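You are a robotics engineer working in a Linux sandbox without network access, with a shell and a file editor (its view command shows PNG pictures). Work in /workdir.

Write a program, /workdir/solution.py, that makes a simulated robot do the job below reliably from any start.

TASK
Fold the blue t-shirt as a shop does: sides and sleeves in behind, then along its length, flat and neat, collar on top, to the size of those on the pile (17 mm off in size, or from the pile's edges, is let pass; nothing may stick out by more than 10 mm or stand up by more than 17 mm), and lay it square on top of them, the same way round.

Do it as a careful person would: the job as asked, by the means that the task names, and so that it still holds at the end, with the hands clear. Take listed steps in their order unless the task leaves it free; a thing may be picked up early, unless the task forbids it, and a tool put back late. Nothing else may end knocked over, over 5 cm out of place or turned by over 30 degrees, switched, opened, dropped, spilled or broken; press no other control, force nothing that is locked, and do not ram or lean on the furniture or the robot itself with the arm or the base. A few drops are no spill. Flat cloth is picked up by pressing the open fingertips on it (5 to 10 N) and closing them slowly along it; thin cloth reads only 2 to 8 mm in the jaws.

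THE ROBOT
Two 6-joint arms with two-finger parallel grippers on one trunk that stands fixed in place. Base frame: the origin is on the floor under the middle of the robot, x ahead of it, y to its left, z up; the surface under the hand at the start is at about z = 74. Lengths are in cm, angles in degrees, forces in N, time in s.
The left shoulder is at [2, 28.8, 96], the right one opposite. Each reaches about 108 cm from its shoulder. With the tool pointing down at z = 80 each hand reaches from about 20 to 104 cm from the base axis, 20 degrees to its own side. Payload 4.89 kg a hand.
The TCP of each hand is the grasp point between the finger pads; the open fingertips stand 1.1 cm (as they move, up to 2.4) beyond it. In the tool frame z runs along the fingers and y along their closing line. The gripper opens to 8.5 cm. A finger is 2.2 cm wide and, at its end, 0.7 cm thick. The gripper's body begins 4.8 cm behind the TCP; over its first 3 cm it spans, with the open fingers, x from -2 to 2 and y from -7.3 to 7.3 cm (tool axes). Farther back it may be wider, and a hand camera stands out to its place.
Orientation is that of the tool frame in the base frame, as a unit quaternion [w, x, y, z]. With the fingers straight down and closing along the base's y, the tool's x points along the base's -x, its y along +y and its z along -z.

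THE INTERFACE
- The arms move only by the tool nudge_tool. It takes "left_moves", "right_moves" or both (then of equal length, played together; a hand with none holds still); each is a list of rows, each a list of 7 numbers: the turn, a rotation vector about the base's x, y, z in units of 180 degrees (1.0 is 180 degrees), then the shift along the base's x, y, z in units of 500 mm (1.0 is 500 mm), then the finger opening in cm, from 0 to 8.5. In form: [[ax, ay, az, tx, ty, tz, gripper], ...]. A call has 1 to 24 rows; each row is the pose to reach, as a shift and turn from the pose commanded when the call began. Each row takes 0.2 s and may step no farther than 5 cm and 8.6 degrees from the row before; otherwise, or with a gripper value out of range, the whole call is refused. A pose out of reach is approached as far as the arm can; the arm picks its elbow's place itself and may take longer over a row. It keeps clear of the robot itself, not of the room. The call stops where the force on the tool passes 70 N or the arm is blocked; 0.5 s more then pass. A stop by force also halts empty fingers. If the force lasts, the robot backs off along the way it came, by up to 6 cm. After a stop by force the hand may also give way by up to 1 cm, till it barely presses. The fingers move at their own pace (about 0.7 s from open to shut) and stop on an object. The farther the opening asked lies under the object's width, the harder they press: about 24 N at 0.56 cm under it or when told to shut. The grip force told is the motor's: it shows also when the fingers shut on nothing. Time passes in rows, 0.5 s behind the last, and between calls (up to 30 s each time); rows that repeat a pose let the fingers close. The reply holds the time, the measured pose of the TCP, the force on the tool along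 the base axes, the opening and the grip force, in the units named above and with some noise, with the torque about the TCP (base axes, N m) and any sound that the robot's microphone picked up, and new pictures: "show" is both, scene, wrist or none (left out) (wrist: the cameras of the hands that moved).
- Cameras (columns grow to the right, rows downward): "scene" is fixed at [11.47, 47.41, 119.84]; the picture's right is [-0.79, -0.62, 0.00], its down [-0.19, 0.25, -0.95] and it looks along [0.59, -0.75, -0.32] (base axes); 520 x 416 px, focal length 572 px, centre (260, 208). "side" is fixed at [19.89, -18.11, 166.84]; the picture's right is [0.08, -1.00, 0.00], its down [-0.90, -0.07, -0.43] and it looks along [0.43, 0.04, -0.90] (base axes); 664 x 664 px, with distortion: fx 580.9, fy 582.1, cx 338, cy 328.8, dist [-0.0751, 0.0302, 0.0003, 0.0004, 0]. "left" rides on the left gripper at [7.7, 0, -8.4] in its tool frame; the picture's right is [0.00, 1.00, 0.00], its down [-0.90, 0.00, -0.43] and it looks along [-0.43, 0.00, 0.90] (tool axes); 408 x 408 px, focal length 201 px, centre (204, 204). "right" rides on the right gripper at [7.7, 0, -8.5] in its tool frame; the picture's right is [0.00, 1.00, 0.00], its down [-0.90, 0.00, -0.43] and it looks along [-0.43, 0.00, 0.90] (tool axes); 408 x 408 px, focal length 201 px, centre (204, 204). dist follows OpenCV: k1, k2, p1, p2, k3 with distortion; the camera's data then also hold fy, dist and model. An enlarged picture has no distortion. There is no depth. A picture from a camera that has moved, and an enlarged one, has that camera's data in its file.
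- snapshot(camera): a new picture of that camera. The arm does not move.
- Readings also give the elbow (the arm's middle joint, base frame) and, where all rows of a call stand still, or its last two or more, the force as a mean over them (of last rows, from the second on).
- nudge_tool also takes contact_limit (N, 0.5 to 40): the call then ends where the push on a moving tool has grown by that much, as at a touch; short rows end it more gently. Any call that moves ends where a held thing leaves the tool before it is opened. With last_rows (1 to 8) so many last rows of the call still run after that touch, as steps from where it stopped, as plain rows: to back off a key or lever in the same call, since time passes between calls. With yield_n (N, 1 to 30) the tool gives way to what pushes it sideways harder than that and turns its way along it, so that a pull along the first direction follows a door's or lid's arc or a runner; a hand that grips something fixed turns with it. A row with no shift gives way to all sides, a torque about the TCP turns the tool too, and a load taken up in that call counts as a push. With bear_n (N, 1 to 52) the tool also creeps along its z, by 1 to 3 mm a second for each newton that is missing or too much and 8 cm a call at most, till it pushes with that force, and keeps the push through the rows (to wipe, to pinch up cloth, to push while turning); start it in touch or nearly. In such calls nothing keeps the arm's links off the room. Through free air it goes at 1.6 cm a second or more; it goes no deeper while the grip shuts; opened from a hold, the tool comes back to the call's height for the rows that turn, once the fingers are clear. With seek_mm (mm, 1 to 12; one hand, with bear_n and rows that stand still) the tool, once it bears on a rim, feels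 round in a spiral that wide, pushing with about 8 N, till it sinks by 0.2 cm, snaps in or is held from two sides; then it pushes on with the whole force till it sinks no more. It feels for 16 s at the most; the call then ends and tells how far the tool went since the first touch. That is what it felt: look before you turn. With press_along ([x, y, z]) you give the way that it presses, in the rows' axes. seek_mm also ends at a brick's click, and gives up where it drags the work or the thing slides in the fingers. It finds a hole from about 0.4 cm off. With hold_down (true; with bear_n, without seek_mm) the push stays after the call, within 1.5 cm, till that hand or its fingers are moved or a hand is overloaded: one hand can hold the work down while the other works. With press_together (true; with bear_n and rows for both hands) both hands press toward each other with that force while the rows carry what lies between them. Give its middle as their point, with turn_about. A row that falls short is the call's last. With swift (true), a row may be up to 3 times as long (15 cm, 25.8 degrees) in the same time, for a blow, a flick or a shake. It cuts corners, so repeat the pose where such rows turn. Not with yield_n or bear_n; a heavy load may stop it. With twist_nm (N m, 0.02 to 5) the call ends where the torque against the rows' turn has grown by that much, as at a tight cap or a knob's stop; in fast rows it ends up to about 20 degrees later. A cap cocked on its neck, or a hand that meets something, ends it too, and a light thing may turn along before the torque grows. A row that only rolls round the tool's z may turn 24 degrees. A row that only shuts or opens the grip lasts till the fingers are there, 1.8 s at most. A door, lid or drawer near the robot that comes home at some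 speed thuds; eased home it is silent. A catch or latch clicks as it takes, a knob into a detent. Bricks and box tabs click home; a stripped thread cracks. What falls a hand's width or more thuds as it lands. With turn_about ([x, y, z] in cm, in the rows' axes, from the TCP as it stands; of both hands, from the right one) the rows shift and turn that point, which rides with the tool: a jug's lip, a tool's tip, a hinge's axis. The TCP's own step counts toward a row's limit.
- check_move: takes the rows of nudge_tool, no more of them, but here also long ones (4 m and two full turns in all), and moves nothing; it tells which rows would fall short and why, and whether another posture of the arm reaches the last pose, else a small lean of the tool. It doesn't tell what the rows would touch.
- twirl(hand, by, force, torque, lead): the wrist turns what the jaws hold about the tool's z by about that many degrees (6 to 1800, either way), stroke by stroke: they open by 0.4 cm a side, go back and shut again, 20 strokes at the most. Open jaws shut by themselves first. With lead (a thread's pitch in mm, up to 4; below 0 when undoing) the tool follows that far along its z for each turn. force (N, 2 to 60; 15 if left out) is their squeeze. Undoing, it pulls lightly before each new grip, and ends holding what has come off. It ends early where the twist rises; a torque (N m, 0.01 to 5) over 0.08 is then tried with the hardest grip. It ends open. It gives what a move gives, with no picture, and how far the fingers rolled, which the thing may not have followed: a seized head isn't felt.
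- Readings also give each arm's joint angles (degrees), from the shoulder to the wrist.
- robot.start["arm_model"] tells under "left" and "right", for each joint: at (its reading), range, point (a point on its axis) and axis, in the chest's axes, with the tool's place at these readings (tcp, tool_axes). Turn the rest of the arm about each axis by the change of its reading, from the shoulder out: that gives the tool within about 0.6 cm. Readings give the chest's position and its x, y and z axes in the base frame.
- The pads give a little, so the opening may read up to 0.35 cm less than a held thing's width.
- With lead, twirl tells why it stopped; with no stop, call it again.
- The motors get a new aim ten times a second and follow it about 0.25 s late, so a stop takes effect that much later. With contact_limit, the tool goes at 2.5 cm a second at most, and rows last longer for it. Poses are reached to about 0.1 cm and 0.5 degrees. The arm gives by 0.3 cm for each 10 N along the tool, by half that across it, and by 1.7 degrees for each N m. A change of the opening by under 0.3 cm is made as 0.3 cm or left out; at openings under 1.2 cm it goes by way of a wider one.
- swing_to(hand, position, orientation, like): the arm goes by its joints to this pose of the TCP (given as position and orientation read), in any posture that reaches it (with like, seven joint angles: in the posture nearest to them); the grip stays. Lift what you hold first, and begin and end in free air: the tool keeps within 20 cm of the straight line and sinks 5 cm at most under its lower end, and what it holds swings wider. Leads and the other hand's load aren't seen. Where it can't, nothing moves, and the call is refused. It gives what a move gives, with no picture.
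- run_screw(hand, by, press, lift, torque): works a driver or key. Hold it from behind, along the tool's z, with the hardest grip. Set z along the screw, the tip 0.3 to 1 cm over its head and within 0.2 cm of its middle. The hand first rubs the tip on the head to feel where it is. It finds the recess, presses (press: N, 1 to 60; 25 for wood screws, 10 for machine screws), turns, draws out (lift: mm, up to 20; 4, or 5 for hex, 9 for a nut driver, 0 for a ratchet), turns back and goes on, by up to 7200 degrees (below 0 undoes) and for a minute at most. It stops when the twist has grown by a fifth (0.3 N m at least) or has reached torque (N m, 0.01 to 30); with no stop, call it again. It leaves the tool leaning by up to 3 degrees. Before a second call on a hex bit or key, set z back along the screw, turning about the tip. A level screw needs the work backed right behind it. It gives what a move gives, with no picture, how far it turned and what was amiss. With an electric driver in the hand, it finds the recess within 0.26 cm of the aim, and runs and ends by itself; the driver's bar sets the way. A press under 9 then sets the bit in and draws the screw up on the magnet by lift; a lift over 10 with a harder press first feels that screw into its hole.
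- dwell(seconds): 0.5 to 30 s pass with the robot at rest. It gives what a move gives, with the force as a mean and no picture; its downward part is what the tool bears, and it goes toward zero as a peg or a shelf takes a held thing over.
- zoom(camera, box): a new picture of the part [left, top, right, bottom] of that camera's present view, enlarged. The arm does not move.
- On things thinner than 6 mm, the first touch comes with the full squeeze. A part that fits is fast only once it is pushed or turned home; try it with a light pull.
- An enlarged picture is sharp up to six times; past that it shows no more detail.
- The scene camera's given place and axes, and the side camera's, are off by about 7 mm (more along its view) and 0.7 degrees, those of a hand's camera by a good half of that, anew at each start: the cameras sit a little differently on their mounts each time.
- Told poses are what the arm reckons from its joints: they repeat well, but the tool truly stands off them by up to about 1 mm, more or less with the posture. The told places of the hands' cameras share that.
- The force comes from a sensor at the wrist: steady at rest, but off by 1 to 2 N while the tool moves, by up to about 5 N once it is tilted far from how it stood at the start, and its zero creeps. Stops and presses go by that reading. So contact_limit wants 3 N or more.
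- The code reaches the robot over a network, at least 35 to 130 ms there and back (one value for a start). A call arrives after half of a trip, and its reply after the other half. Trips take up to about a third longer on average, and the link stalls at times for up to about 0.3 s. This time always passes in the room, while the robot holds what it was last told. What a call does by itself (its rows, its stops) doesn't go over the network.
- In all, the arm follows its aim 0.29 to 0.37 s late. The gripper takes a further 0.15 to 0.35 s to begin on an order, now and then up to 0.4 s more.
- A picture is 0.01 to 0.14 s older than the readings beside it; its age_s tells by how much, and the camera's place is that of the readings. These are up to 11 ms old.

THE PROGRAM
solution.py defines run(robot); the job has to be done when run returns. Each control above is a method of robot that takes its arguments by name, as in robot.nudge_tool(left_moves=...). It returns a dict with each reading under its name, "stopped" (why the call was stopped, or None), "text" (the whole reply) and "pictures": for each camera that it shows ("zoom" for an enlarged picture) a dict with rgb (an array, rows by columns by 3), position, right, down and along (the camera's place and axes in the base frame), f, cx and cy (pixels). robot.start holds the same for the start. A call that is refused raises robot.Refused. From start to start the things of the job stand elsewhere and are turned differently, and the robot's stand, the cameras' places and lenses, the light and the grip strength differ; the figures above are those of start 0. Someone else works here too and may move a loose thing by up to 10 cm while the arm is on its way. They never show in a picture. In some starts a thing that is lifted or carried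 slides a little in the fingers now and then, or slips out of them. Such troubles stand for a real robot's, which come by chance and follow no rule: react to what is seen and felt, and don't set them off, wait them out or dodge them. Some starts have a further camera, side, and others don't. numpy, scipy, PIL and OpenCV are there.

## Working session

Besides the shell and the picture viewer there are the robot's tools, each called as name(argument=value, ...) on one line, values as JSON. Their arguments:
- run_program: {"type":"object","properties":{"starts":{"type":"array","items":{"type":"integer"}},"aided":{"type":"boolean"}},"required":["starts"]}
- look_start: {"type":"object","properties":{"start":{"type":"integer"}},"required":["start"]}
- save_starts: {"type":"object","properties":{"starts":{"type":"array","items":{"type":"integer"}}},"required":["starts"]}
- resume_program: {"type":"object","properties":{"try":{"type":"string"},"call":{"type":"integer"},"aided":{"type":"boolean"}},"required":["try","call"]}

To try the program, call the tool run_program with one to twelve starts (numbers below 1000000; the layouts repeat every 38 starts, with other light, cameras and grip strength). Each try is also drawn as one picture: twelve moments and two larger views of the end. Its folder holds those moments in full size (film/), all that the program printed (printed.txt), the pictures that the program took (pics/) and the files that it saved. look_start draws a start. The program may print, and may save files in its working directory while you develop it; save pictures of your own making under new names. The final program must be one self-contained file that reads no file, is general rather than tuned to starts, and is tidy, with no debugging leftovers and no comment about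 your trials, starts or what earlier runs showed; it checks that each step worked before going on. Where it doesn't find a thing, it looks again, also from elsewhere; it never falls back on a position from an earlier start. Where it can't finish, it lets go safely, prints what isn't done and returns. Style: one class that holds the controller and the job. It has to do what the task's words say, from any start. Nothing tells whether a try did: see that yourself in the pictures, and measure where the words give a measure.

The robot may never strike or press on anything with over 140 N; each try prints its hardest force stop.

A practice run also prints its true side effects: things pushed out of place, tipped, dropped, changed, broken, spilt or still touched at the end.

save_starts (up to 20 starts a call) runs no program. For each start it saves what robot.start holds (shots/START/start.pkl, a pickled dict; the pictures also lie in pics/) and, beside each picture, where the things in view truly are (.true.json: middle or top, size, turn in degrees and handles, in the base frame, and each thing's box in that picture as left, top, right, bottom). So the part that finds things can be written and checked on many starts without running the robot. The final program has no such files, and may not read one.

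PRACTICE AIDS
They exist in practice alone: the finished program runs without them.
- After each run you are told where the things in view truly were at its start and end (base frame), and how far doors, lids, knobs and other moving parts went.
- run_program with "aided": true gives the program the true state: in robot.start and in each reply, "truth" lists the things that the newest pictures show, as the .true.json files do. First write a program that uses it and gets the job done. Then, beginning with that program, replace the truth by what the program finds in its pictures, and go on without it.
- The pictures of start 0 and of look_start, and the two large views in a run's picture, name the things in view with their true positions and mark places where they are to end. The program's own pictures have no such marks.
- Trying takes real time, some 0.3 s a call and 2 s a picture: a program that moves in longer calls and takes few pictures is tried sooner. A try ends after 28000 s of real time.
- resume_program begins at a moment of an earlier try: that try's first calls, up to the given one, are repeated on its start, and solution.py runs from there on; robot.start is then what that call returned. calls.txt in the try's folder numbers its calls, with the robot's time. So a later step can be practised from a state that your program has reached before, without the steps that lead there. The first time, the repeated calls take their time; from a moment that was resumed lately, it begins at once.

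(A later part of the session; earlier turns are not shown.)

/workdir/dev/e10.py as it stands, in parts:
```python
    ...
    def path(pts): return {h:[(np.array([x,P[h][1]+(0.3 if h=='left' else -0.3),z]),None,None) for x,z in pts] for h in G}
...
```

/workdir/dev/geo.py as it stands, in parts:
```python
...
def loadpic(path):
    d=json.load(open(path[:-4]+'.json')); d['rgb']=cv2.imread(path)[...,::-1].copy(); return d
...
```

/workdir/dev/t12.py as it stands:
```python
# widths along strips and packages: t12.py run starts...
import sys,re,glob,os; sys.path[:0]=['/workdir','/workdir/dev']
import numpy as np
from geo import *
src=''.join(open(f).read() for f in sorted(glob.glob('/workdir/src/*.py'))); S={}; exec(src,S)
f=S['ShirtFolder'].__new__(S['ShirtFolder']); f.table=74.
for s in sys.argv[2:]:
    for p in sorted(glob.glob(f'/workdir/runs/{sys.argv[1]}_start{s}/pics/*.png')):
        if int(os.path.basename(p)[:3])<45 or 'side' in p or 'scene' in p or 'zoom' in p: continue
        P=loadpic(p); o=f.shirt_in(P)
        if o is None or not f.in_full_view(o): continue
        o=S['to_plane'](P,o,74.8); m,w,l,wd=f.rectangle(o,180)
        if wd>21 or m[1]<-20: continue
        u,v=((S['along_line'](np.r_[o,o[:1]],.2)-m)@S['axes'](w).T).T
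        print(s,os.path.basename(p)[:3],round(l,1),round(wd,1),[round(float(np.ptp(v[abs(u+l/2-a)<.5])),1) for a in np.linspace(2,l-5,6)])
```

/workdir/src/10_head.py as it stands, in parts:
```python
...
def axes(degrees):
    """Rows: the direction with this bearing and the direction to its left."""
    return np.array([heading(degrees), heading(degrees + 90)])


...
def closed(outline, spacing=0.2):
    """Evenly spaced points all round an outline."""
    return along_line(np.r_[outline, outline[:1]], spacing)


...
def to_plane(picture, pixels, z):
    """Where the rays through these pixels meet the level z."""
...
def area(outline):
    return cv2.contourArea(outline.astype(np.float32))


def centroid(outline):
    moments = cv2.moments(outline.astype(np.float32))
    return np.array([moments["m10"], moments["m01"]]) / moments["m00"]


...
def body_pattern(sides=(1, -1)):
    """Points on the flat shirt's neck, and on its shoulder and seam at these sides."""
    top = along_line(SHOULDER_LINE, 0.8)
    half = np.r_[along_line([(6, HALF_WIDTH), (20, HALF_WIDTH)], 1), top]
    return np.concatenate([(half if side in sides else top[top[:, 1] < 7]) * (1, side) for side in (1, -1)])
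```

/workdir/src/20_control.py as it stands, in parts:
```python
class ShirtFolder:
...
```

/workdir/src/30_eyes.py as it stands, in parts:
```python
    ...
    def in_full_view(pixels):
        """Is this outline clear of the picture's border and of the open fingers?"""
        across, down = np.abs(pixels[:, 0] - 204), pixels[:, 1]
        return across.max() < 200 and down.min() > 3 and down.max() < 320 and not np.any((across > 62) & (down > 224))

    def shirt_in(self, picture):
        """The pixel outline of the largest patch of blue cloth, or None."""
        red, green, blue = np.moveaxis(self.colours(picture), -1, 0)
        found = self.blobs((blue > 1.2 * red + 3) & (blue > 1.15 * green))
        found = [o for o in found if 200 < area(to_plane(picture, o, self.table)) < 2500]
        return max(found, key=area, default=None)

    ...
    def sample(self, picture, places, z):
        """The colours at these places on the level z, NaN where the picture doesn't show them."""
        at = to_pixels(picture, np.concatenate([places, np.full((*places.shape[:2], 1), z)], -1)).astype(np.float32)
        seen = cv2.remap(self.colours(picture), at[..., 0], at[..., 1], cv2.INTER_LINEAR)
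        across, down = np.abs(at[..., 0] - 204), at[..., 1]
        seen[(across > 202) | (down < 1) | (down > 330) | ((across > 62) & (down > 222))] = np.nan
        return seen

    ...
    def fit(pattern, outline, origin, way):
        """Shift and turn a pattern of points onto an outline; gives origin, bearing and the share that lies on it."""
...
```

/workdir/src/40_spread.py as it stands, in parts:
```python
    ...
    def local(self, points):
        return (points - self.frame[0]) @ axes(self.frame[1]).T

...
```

View /workdir/out/a.png

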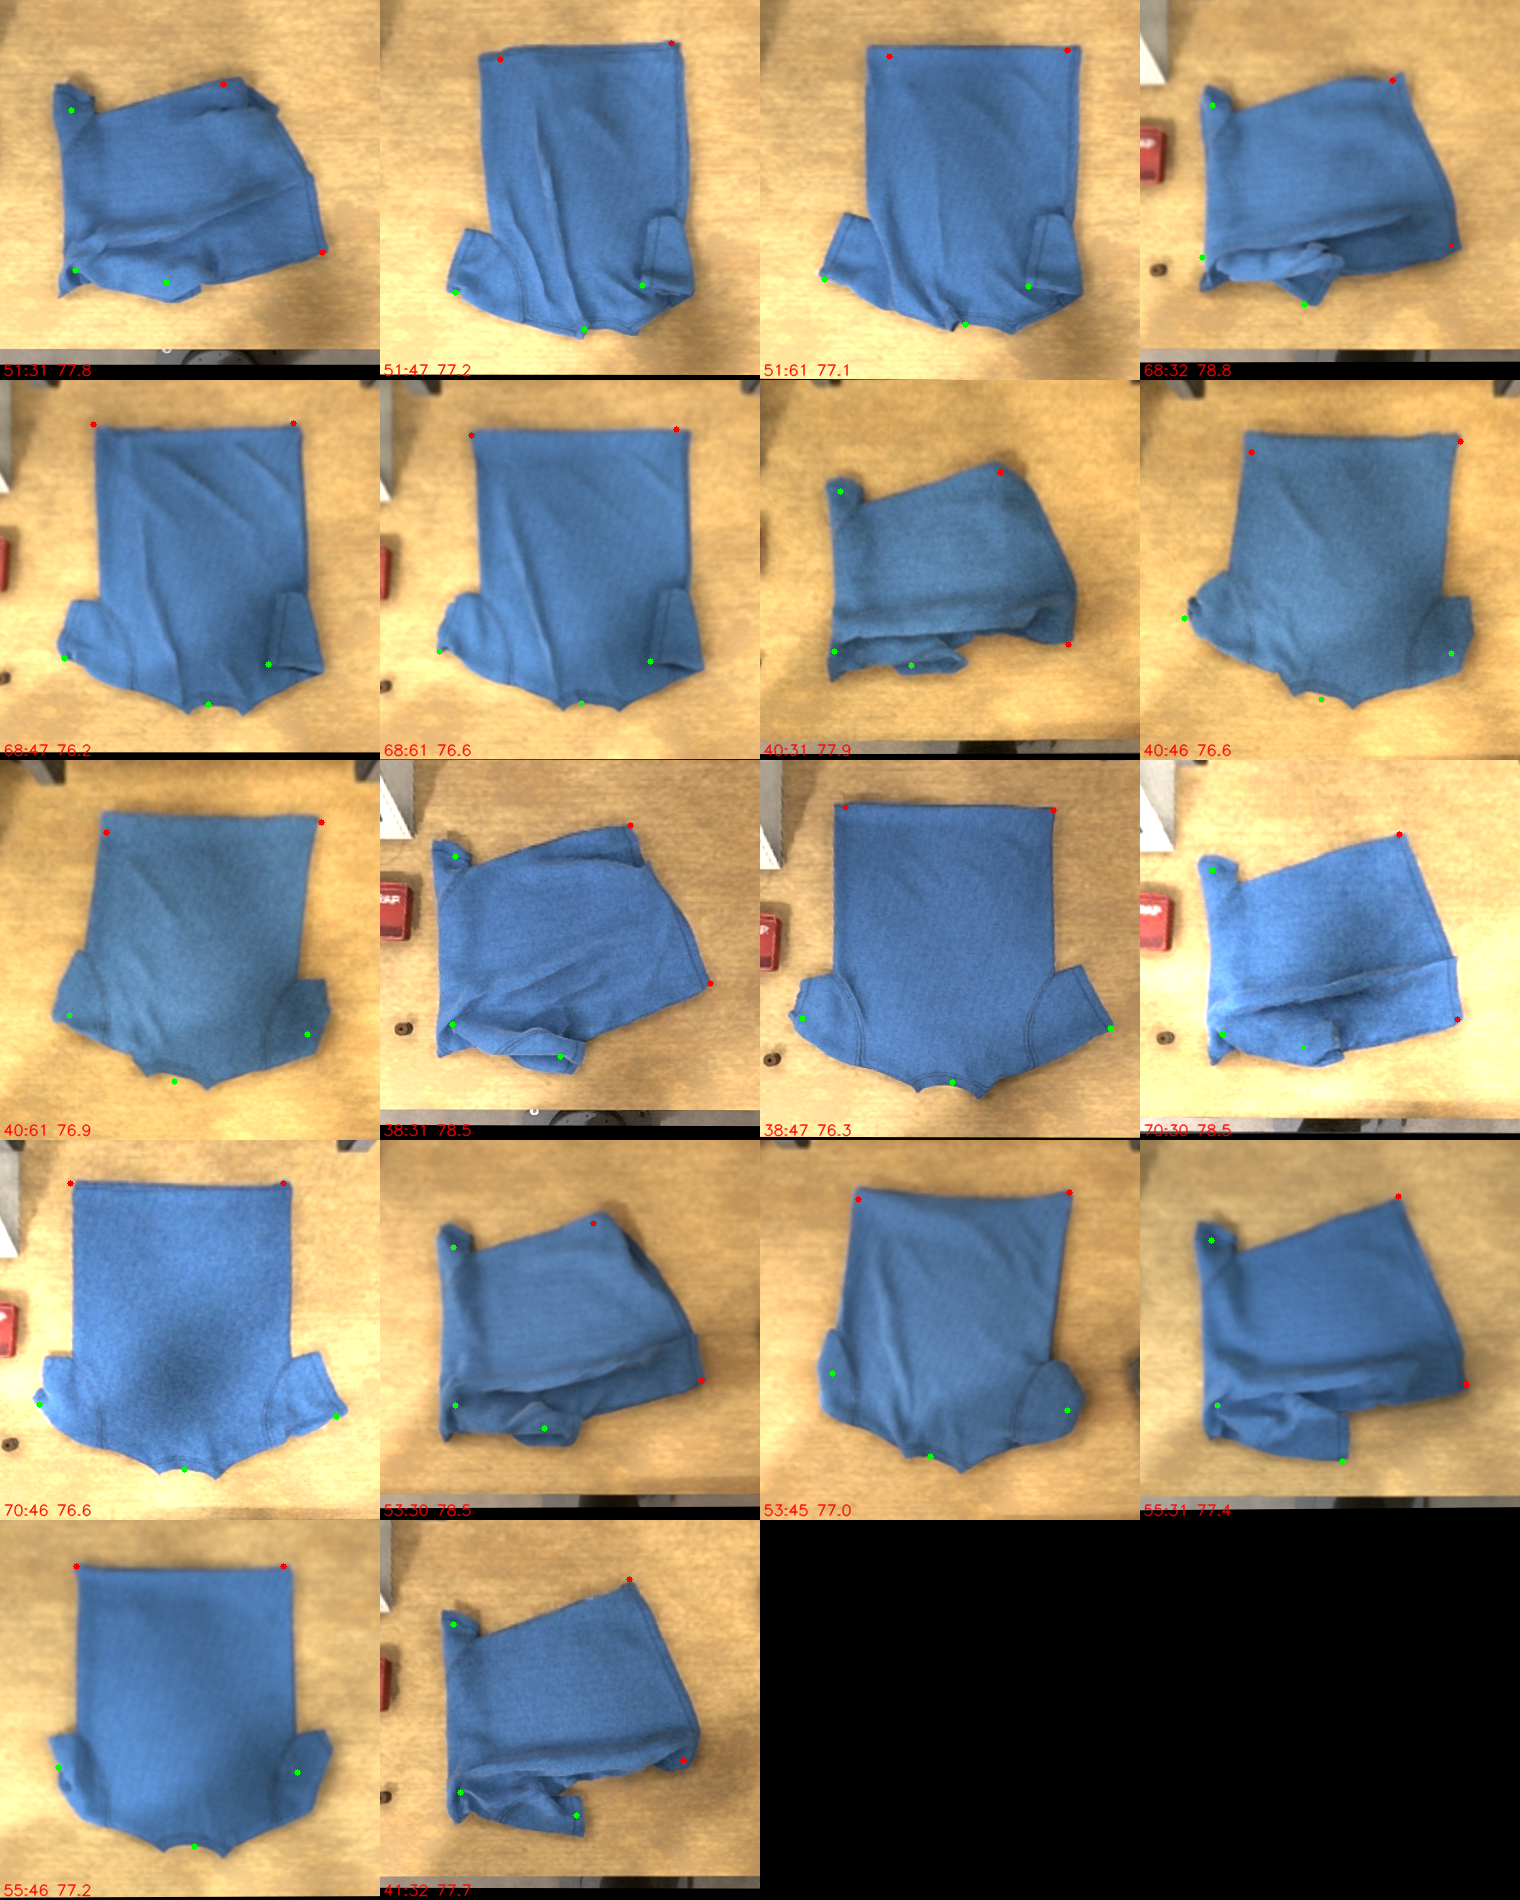

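```bash
cd /workdir; for s in 75 41; do grep -e variant -e "^    T" -e final -e profile -e package -e strip runs/023_start$s/log.txt | grep -v nudg | awk '/^    T/{printf "[%s] ", $(NF-1); next} {print}' | tail -8 | cut -c1-140; ls runs/023_start$s/pics/*.png | tail -5; done; python - <<'E'
import cv2,glob,numpy as np
rows=[]
for s in (75,41):
    P=sorted(glob.glob(f'/workdir/runs/023_start{s}/pics/*.png'))[-6:]
    P=[P[0],P[1],P[2],P[-1]]
    rows.append(np.hstack([cv2.resize(cv2.imread(p)[40:320,64:344],(480,480),interpolation=cv2.INTER_CUBIC) for p in P]))
cv2.imwrite('/workdir/out/a.png',np.vstack(rows))
E
```

```text
[81.3] [81.3] [81.3] [81.3] [81.3] [77.3] [76.4] [76.9] [77.6]   > strip [68.77, -0.59] 183.0 43.97 18.71
[78.0] [78.0] [78.0]   > package [59.05, -1.12] 183.0 21.85 18.85 pile [69.71, -39.71] 16.5 22.29 18.66
[81.5]   > final [0.05, -0.77] 0.5 21.42 21.17
[79] snap profile t=0
[81.5]   > profile a
[81.5] [81.2]   > final2 [0.15, -0.89] 3.0 21.97 21.0
[117] snap profile t=0
[81.2]   > profile b
runs/023_start75/pics/100_right.png
runs/023_start75/pics/104_left.png
runs/023_start75/pics/107_right.png
runs/023_start75/pics/144_right.png
runs/023_start75/pics/147_left.png
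[81.3] [81.3] [81.3] [81.3] [81.3] [77.7] [77.1] [76.9] [76.8] [76.8] [77.6] [77.5]   > strip [56.03, 5.15] 187.0 42.07 18.32
[78.4] [78.4] [78.4]   > package [45.5, 3.69] 181.5 21.5 18.74 pile [59.91, -28.2] 16.0 22.04 18.53
[82.1] [82.1] [82.1]   > final [-1.41, 0.73] -86.5 20.74 20.42
[134] snap profile t=0
[82.1]   > profile a
[82.1] [81.3]   > final2 [-0.44, 0.19] 2.5 22.08 19.12
[178] snap profile t=0
[81.3]   > profile b
runs/023_start41/pics/158_right.png
runs/023_start41/pics/166_left.png
runs/023_start41/pics/175_right.png
runs/023_start41/pics/210_right.png
runs/023_start41/pics/214_left.png
```

View /workdir/out/a.png

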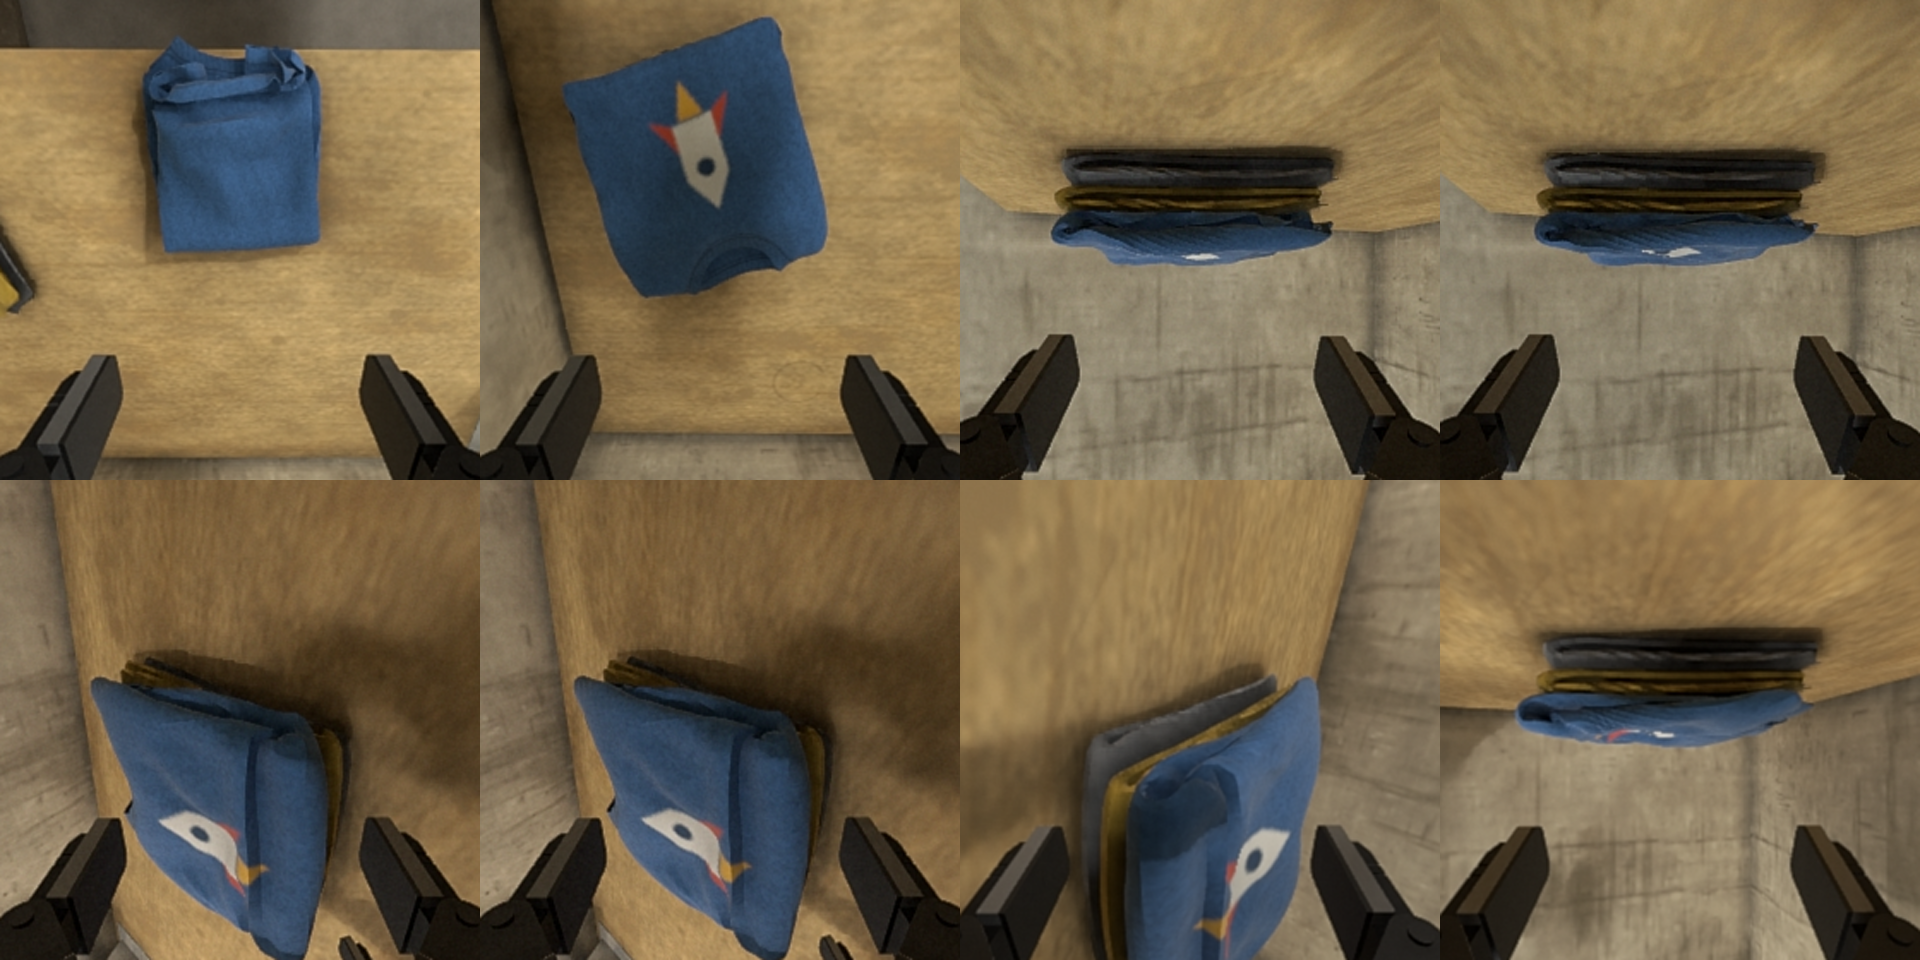

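```bash
cd /workdir; python dev/t12.py 023 38 70 53 55 41 75; grep -h variant runs/023_start{38,70,53,55,41,75}/log.txt; H=23 C=6 python dev/seq2.py 023 310 38:55:90 70:55:90 53:65:99 55:55:90 41:95:135 75:55:99
```

```text
38 069 43.6 19.1 [17.0, 17.5, 18.0, 18.4, 18.8, 19.0]
38 084 22.5 19.7 [19.5, 19.3, 19.4, 19.3, 19.5, 19.4]
70 067 43.1 18.4 [16.1, 16.8, 17.5, 17.6, 17.9, 18.4]
70 082 21.8 18.6 [18.1, 17.8, 17.9, 18.2, 18.6, 18.7]
53 081 42.3 18.7 [14.0, 15.7, 17.1, 18.4, 18.8, 18.3]
53 095 21.9 19.3 [18.4, 18.4, 18.9, 19.3, 19.0, 18.6]
55 069 43.2 18.8 [18.1, 18.6, 18.4, 18.2, 18.4, 18.5]
55 084 23.3 19.8 [19.1, 19.3, 19.5, 19.5, 19.5, 19.7]
41 112 42.0 18.4 [15.2, 17.5, 18.3, 18.1, 18.0, 18.1]
41 126 21.8 19.0 [18.8, 18.9, 18.8, 18.6, 18.5, 17.9]
75 073 44.0 18.7 [14.7, 16.8, 17.8, 18.5, 18.6, 17.6]
75 088 22.2 19.1 [19.1, 18.8, 18.4, 18.5, 18.5, 18.0]
  > variant 0.0 [1.5, 2.0] 40.0 4.5
  > variant 32.0 [4.0, 0.5] 40.0 3.8
  > variant 15.0 [4.0, 0.5] 40.0 4.5
  > variant 17.0 [1.5, 2.0] 55.0 4.5
  > variant 3.0 [4.0, 0.5] 55.0 4.5
  > variant 37.0 [4.0, 0.5] 55.0 3.8
```

View /workdir/out/a.png

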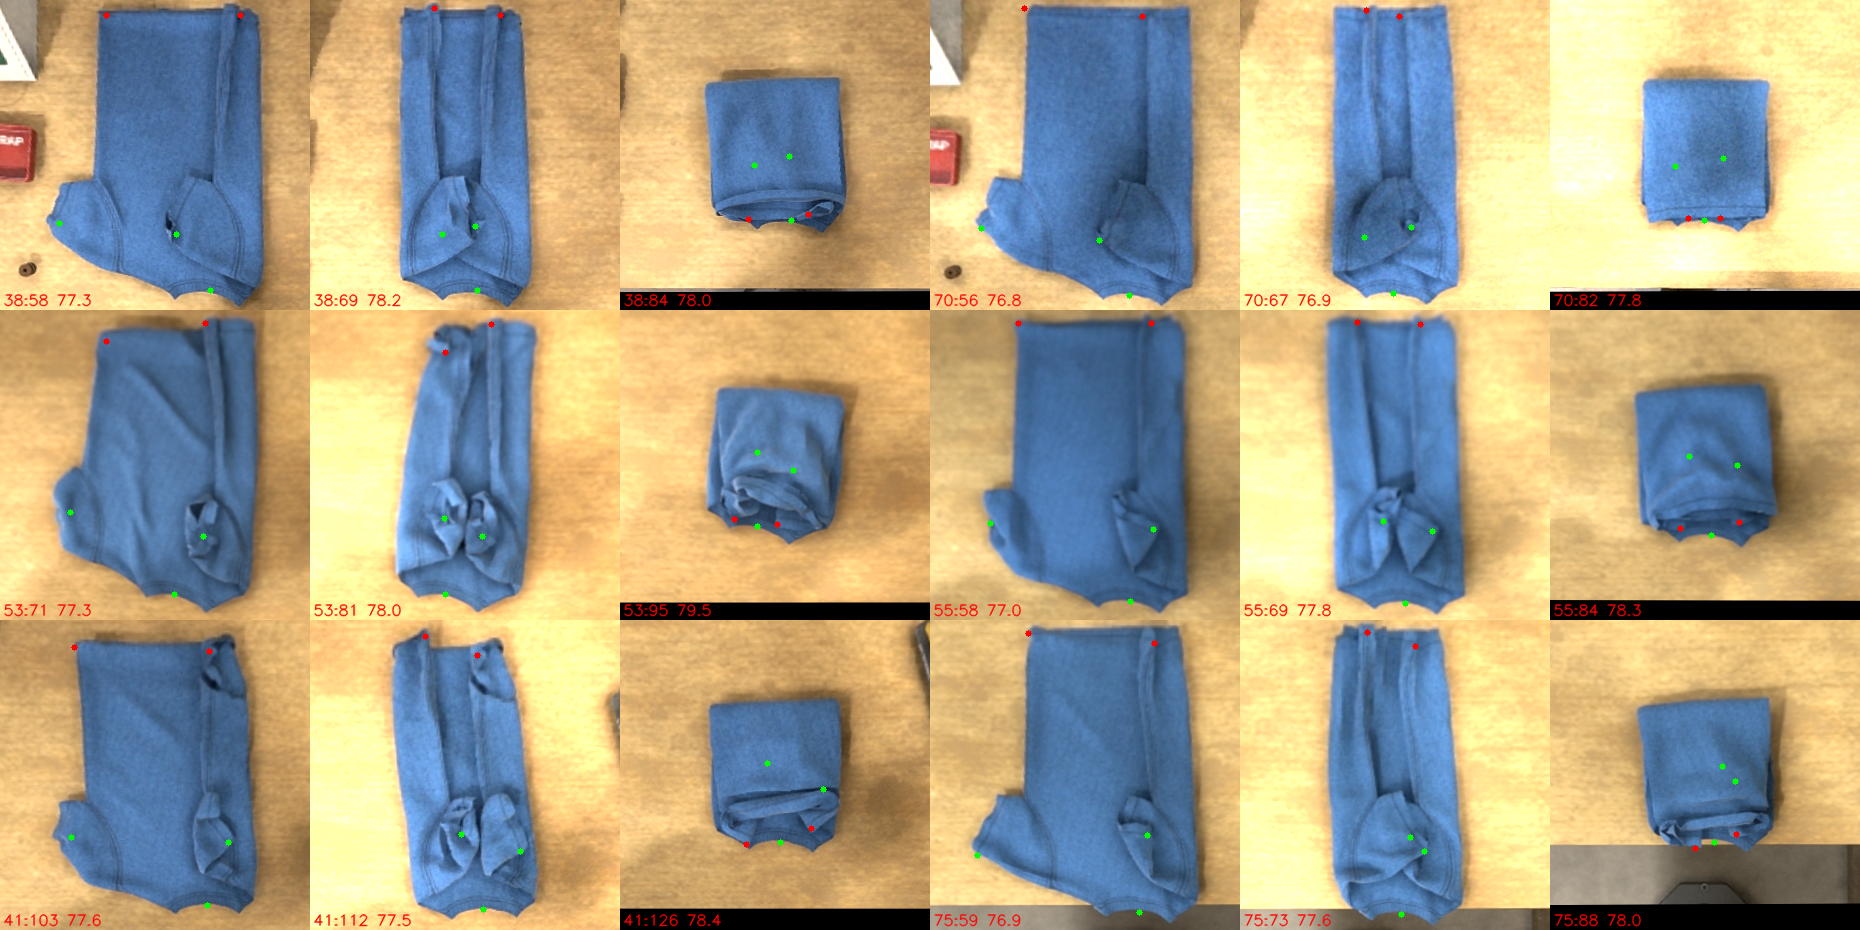

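```bash
cd /workdir; cat > dev/t16.py <<'E'
import sys,re,glob,os; sys.path[:0]=['/workdir','/workdir/dev']
import numpy as np
from geo import *
src=''.join(open(f).read() for f in sorted(glob.glob('/workdir/src/*.py'))); S={}; exec(src,S); globals().update(S)
f=ShirtFolder.__new__(ShirtFolder); f.table=74.
for run in sys.argv[1:]:
  for d in sorted(glob.glob(f'/workdir/runs/{run}_start*')):
    last=None
    for p in sorted(glob.glob(d+'/pics/*.png')):
        if int(os.path.basename(p)[:3])<25 or 'side' in p or 'scene' in p or 'zoom' in p: continue
        P=loadpic(p); o=f.shirt_in(P)
        if o is None or not f.in_full_view(o): continue
        o=closed(to_plane(P,o,74.5))
        if area(o)<1150: continue
        *f.frame,m=f.fit(body_pattern(),o,centroid(o)+(23,0),180); u,v=f.local(o).T
        if m<.85 or (last is not None and np.linalg.norm(centroid(o)-last)<.5): continue
        last=centroid(o)
        ends=[u[abs(v-a)<1].min() for a in (-12,0,12)]; w=[np.ptp(v[abs(u-a)<.5]) for a in (5,12,20)]
        g=np.stack(np.meshgrid(np.arange(6,36,.3),np.arange(-12,12,.3),indexing='ij'),-1)
        im=np.log(f.sample(P,f.frame[0]+g@axes(f.frame[1]),74.5)[...,2]); e=cv2.GaussianBlur(im,(0,0),1.5)-cv2.GaussianBlur(im,(0,0),4)
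        print(d[14:],os.path.basename(p)[:3],f'{m:.3f} A{area(o):.0f}',np.round(ends,1),np.round(w,1),np.round([v[u>22].max(),-v[u>22].min()],1),f'wr {1000*e.std():.0f} {1000*np.percentile(abs(e),99):.0f}')
E
python dev/t16.py 021 023; grep -A1 "pats" runs/023_start75/log.txt | grep -B1 "force on the tool" | grep nudg | sed 's/.*|r//' | cut -c1-30 | tr '\n' ' '
```

```text
021_start0 044 0.963 A1370 [0.  1.3 1.1] [31.6 31.7 32.1] [20.  22.6] wr 11 40
021_start13 043 0.980 A1250 [3.7 3.3 3.3] [31.  30.9 31.1] [19.9 21.2] wr 11 36
021_start16 045 0.968 A1327 [1.2 2.3 2.2] [31.4 31.4 31.7] [20.  20.9] wr 10 27
021_start2 044 0.956 A1287 [2.7 3.1 2.5] [30.3 30.9 31.7] [20.4 20.9] wr 11 40
021_start3 043 0.989 A1264 [2.1 3.  3.2] [30.4 30.4 31.1] [19.2 21.9] wr 8 26
021_start3 058 0.985 A1289 [2.2 3.  2.4] [30.6 31.  31.5] [21.1 20. ] wr 9 30
021_start30 044 0.976 A1367 [-0.   0.6  0.8] [31.6 31.6 31.6] [18.9 22.3] wr 10 42
021_start30 057 0.965 A1386 [-0.2  0.1  0.5] [31.6 31.8 31.7] [20.1 21.1] wr 11 43
021_start32 043 0.966 A1333 [0.8 1.8 1.7] [31.  31.3 31.7] [19.6 20.4] wr 14 47
021_start37 043 0.990 A1316 [1.8 2.4 2.7] [30.4 30.5 30.7] [21.9 23.2] wr 14 51
021_start7 043 0.988 A1386 [0.7 0.9 0.9] [31.3 31.6 31.7] [21.6 23. ] wr 9 29
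021_start9 044 0.962 A1339 [0.9 2.1 2.3] [30.3 30.8 31.2] [20.9 23.6] wr 10 36
021_start9 046 0.958 A1332 [1.2 2.1 2.4] [30.4 30.8 31. ] [20.9 23.5] wr 10 37
023_start38 047 0.964 A1399 [0.9 1.7 1.9] [31.7 31.7 32. ] [24.2 23. ] wr 11 35
023_start40 046 0.966 A1189 [5.3 5.6 4.2] [30.3 30.1 30.6] [19.5 21.7] wr 16 56
023_start40 061 0.970 A1193 [5.3 4.8 3.9] [30.2 30.3 30.6] [19.7 20.3] wr 16 51
023_start41 047 0.889 A1227 [2.7 2.6 3.1] [28.  28.4 30.3] [19.8 20.6] wr 18 75
023_start41 063 0.950 A1238 [2.3 3.2 4. ] [27.6 29.4 30.8] [20.5 20.3] wr 20 78
023_start41 077 0.970 A1231 [2.2 3.2 4.7] [29.  29.6 31. ] [19.1 20.2] wr 17 75
023_start41 092 0.974 A1231 [2.4 4.2 4.9] [28.9 30.3 31.1] [19.6 20.3] wr 15 46
023_start51 047 0.975 A1243 [1.1 0.8 0.6] [29.5 29.8 29.7] [15.2 20.9] wr 38 120
023_start51 061 0.969 A1278 [1.4 1.6 1.8] [30.8 30.9 30.8] [15.7 22.6] wr 23 79
023_start51 075 0.970 A1270 [1.1 1.5 1.9] [31.1 30.7 30.9] [15.9 20.9] wr 34 113
023_start51 089 0.978 A1269 [1.1 1.6 1.8] [31.6 31.1 31.1] [15.9 20.6] wr 31 114
023_start53 045 0.984 A1214 [4.4 4.7 3.4] [31.4 31.  31.3] [20.2 18.9] wr 26 84
023_start53 060 0.983 A1244 [4.  3.9 3.3] [31.9 31.2 31. ] [20.  20.3] wr 25 103
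023_start54 093 0.993 A1259 [1.8 2.2 2.4] [30.6 30.6 30.3] [18.8 20.1] wr 11 34
023_start55 046 0.969 A1316 [1.5 2.1 2.4] [31.2 31.4 31.8] [20.7 20.5] wr 9 30
023_start68 047 0.985 A1247 [1.3 2.4 2.5] [30.1 30.2 30.4] [16.6 22. ] wr 27 91
023_start68 061 0.992 A1239 [2.5 2.9 3.3] [31.4 30.6 30.7] [16.7 22. ] wr 25 97
023_start68 076 0.986 A1232 [2.4 3.  3.1] [31.6 30.9 31. ] [17.1 19.8] wr 16 57
023_start70 046 0.979 A1382 [0.6 1.1 1.4] [31.7 31.7 31.7] [23.6 22.2] wr 11 30
023_start75 048 0.968 A1303 [2.  2.4 3.2] [30.9 30.2 30.6] [21.3 23.5] wr 9 27
 [71.7, -38.2, 81.4] F4 w3.04   [75.6, -37.2, 81.2] F4 w3.04   [66.8, -39.7, 81.4] F4 w3.0 g  [62.1, -41.1, 81.2] F3 w3.0 g  [61.4, -36.0, 81.5] F4 w3.04   [68.1, -33.9, 81.4] F4 w3.04   [73.8, -32.2, 81.4] F4 w3.04   [77.2, -42.9, 81.2] F4 w3.04   [71.5, -44.6, 81.6] F4 w3.04   [64.8, -46.6, 81.6] F4 w3.0 g 
```

```bash
cd /workdir; ls; ls src dev; wc -l src/*.py; cat mk.sh lg.sh
```

```text
__pycache__
dev
lg.sh
mk.sh
out
pics
runs
shots
solution.py
src
start0
dev:
base.py
e1.py
e10.py
e11.py
e2.py
e3.py
e4.py
e5.py
e6.py
e7.py
e8.py
e9.py
geo.py
hooks.py
layouts.py
mock.py
mont.py
ov2.py
overview.py
seq.py
seq2.py
t1.py
t10.py
t11.py
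t12.py
t13.py
t14.py
t15.py
t16.py
t2.py
t3.py
t4.py
t5.py
t6.py
t7.py
t8.py
t9.py
top.py
x1.py
x2.py
x3.py
x4.py
x5.py

src:
10_head.py
20_control.py
30_eyes.py
40_spread.py
50_fold.py
  130 src/10_head.py
  208 src/20_control.py
  175 src/30_eyes.py
  171 src/40_spread.py
   88 src/50_fold.py
  772 total
#!/bin/bash
cd /workdir; cat src/*.py dev/hooks.py dev/layouts.py dev/$1.py > solution.py; python -c "import solution" && rm -f log.txt
#!/bin/bash
r=$1; shift
for s in "$@"; do echo == $s; grep -h -e "  >" -e '!' -e Error /workdir/runs/${r}_start$s/log.txt | grep -v -e 'as much as was asked' -e '> bench' -e "^    ! \['stops so far[^']*'\]$" | cut -c1-${W:-150}; done
```

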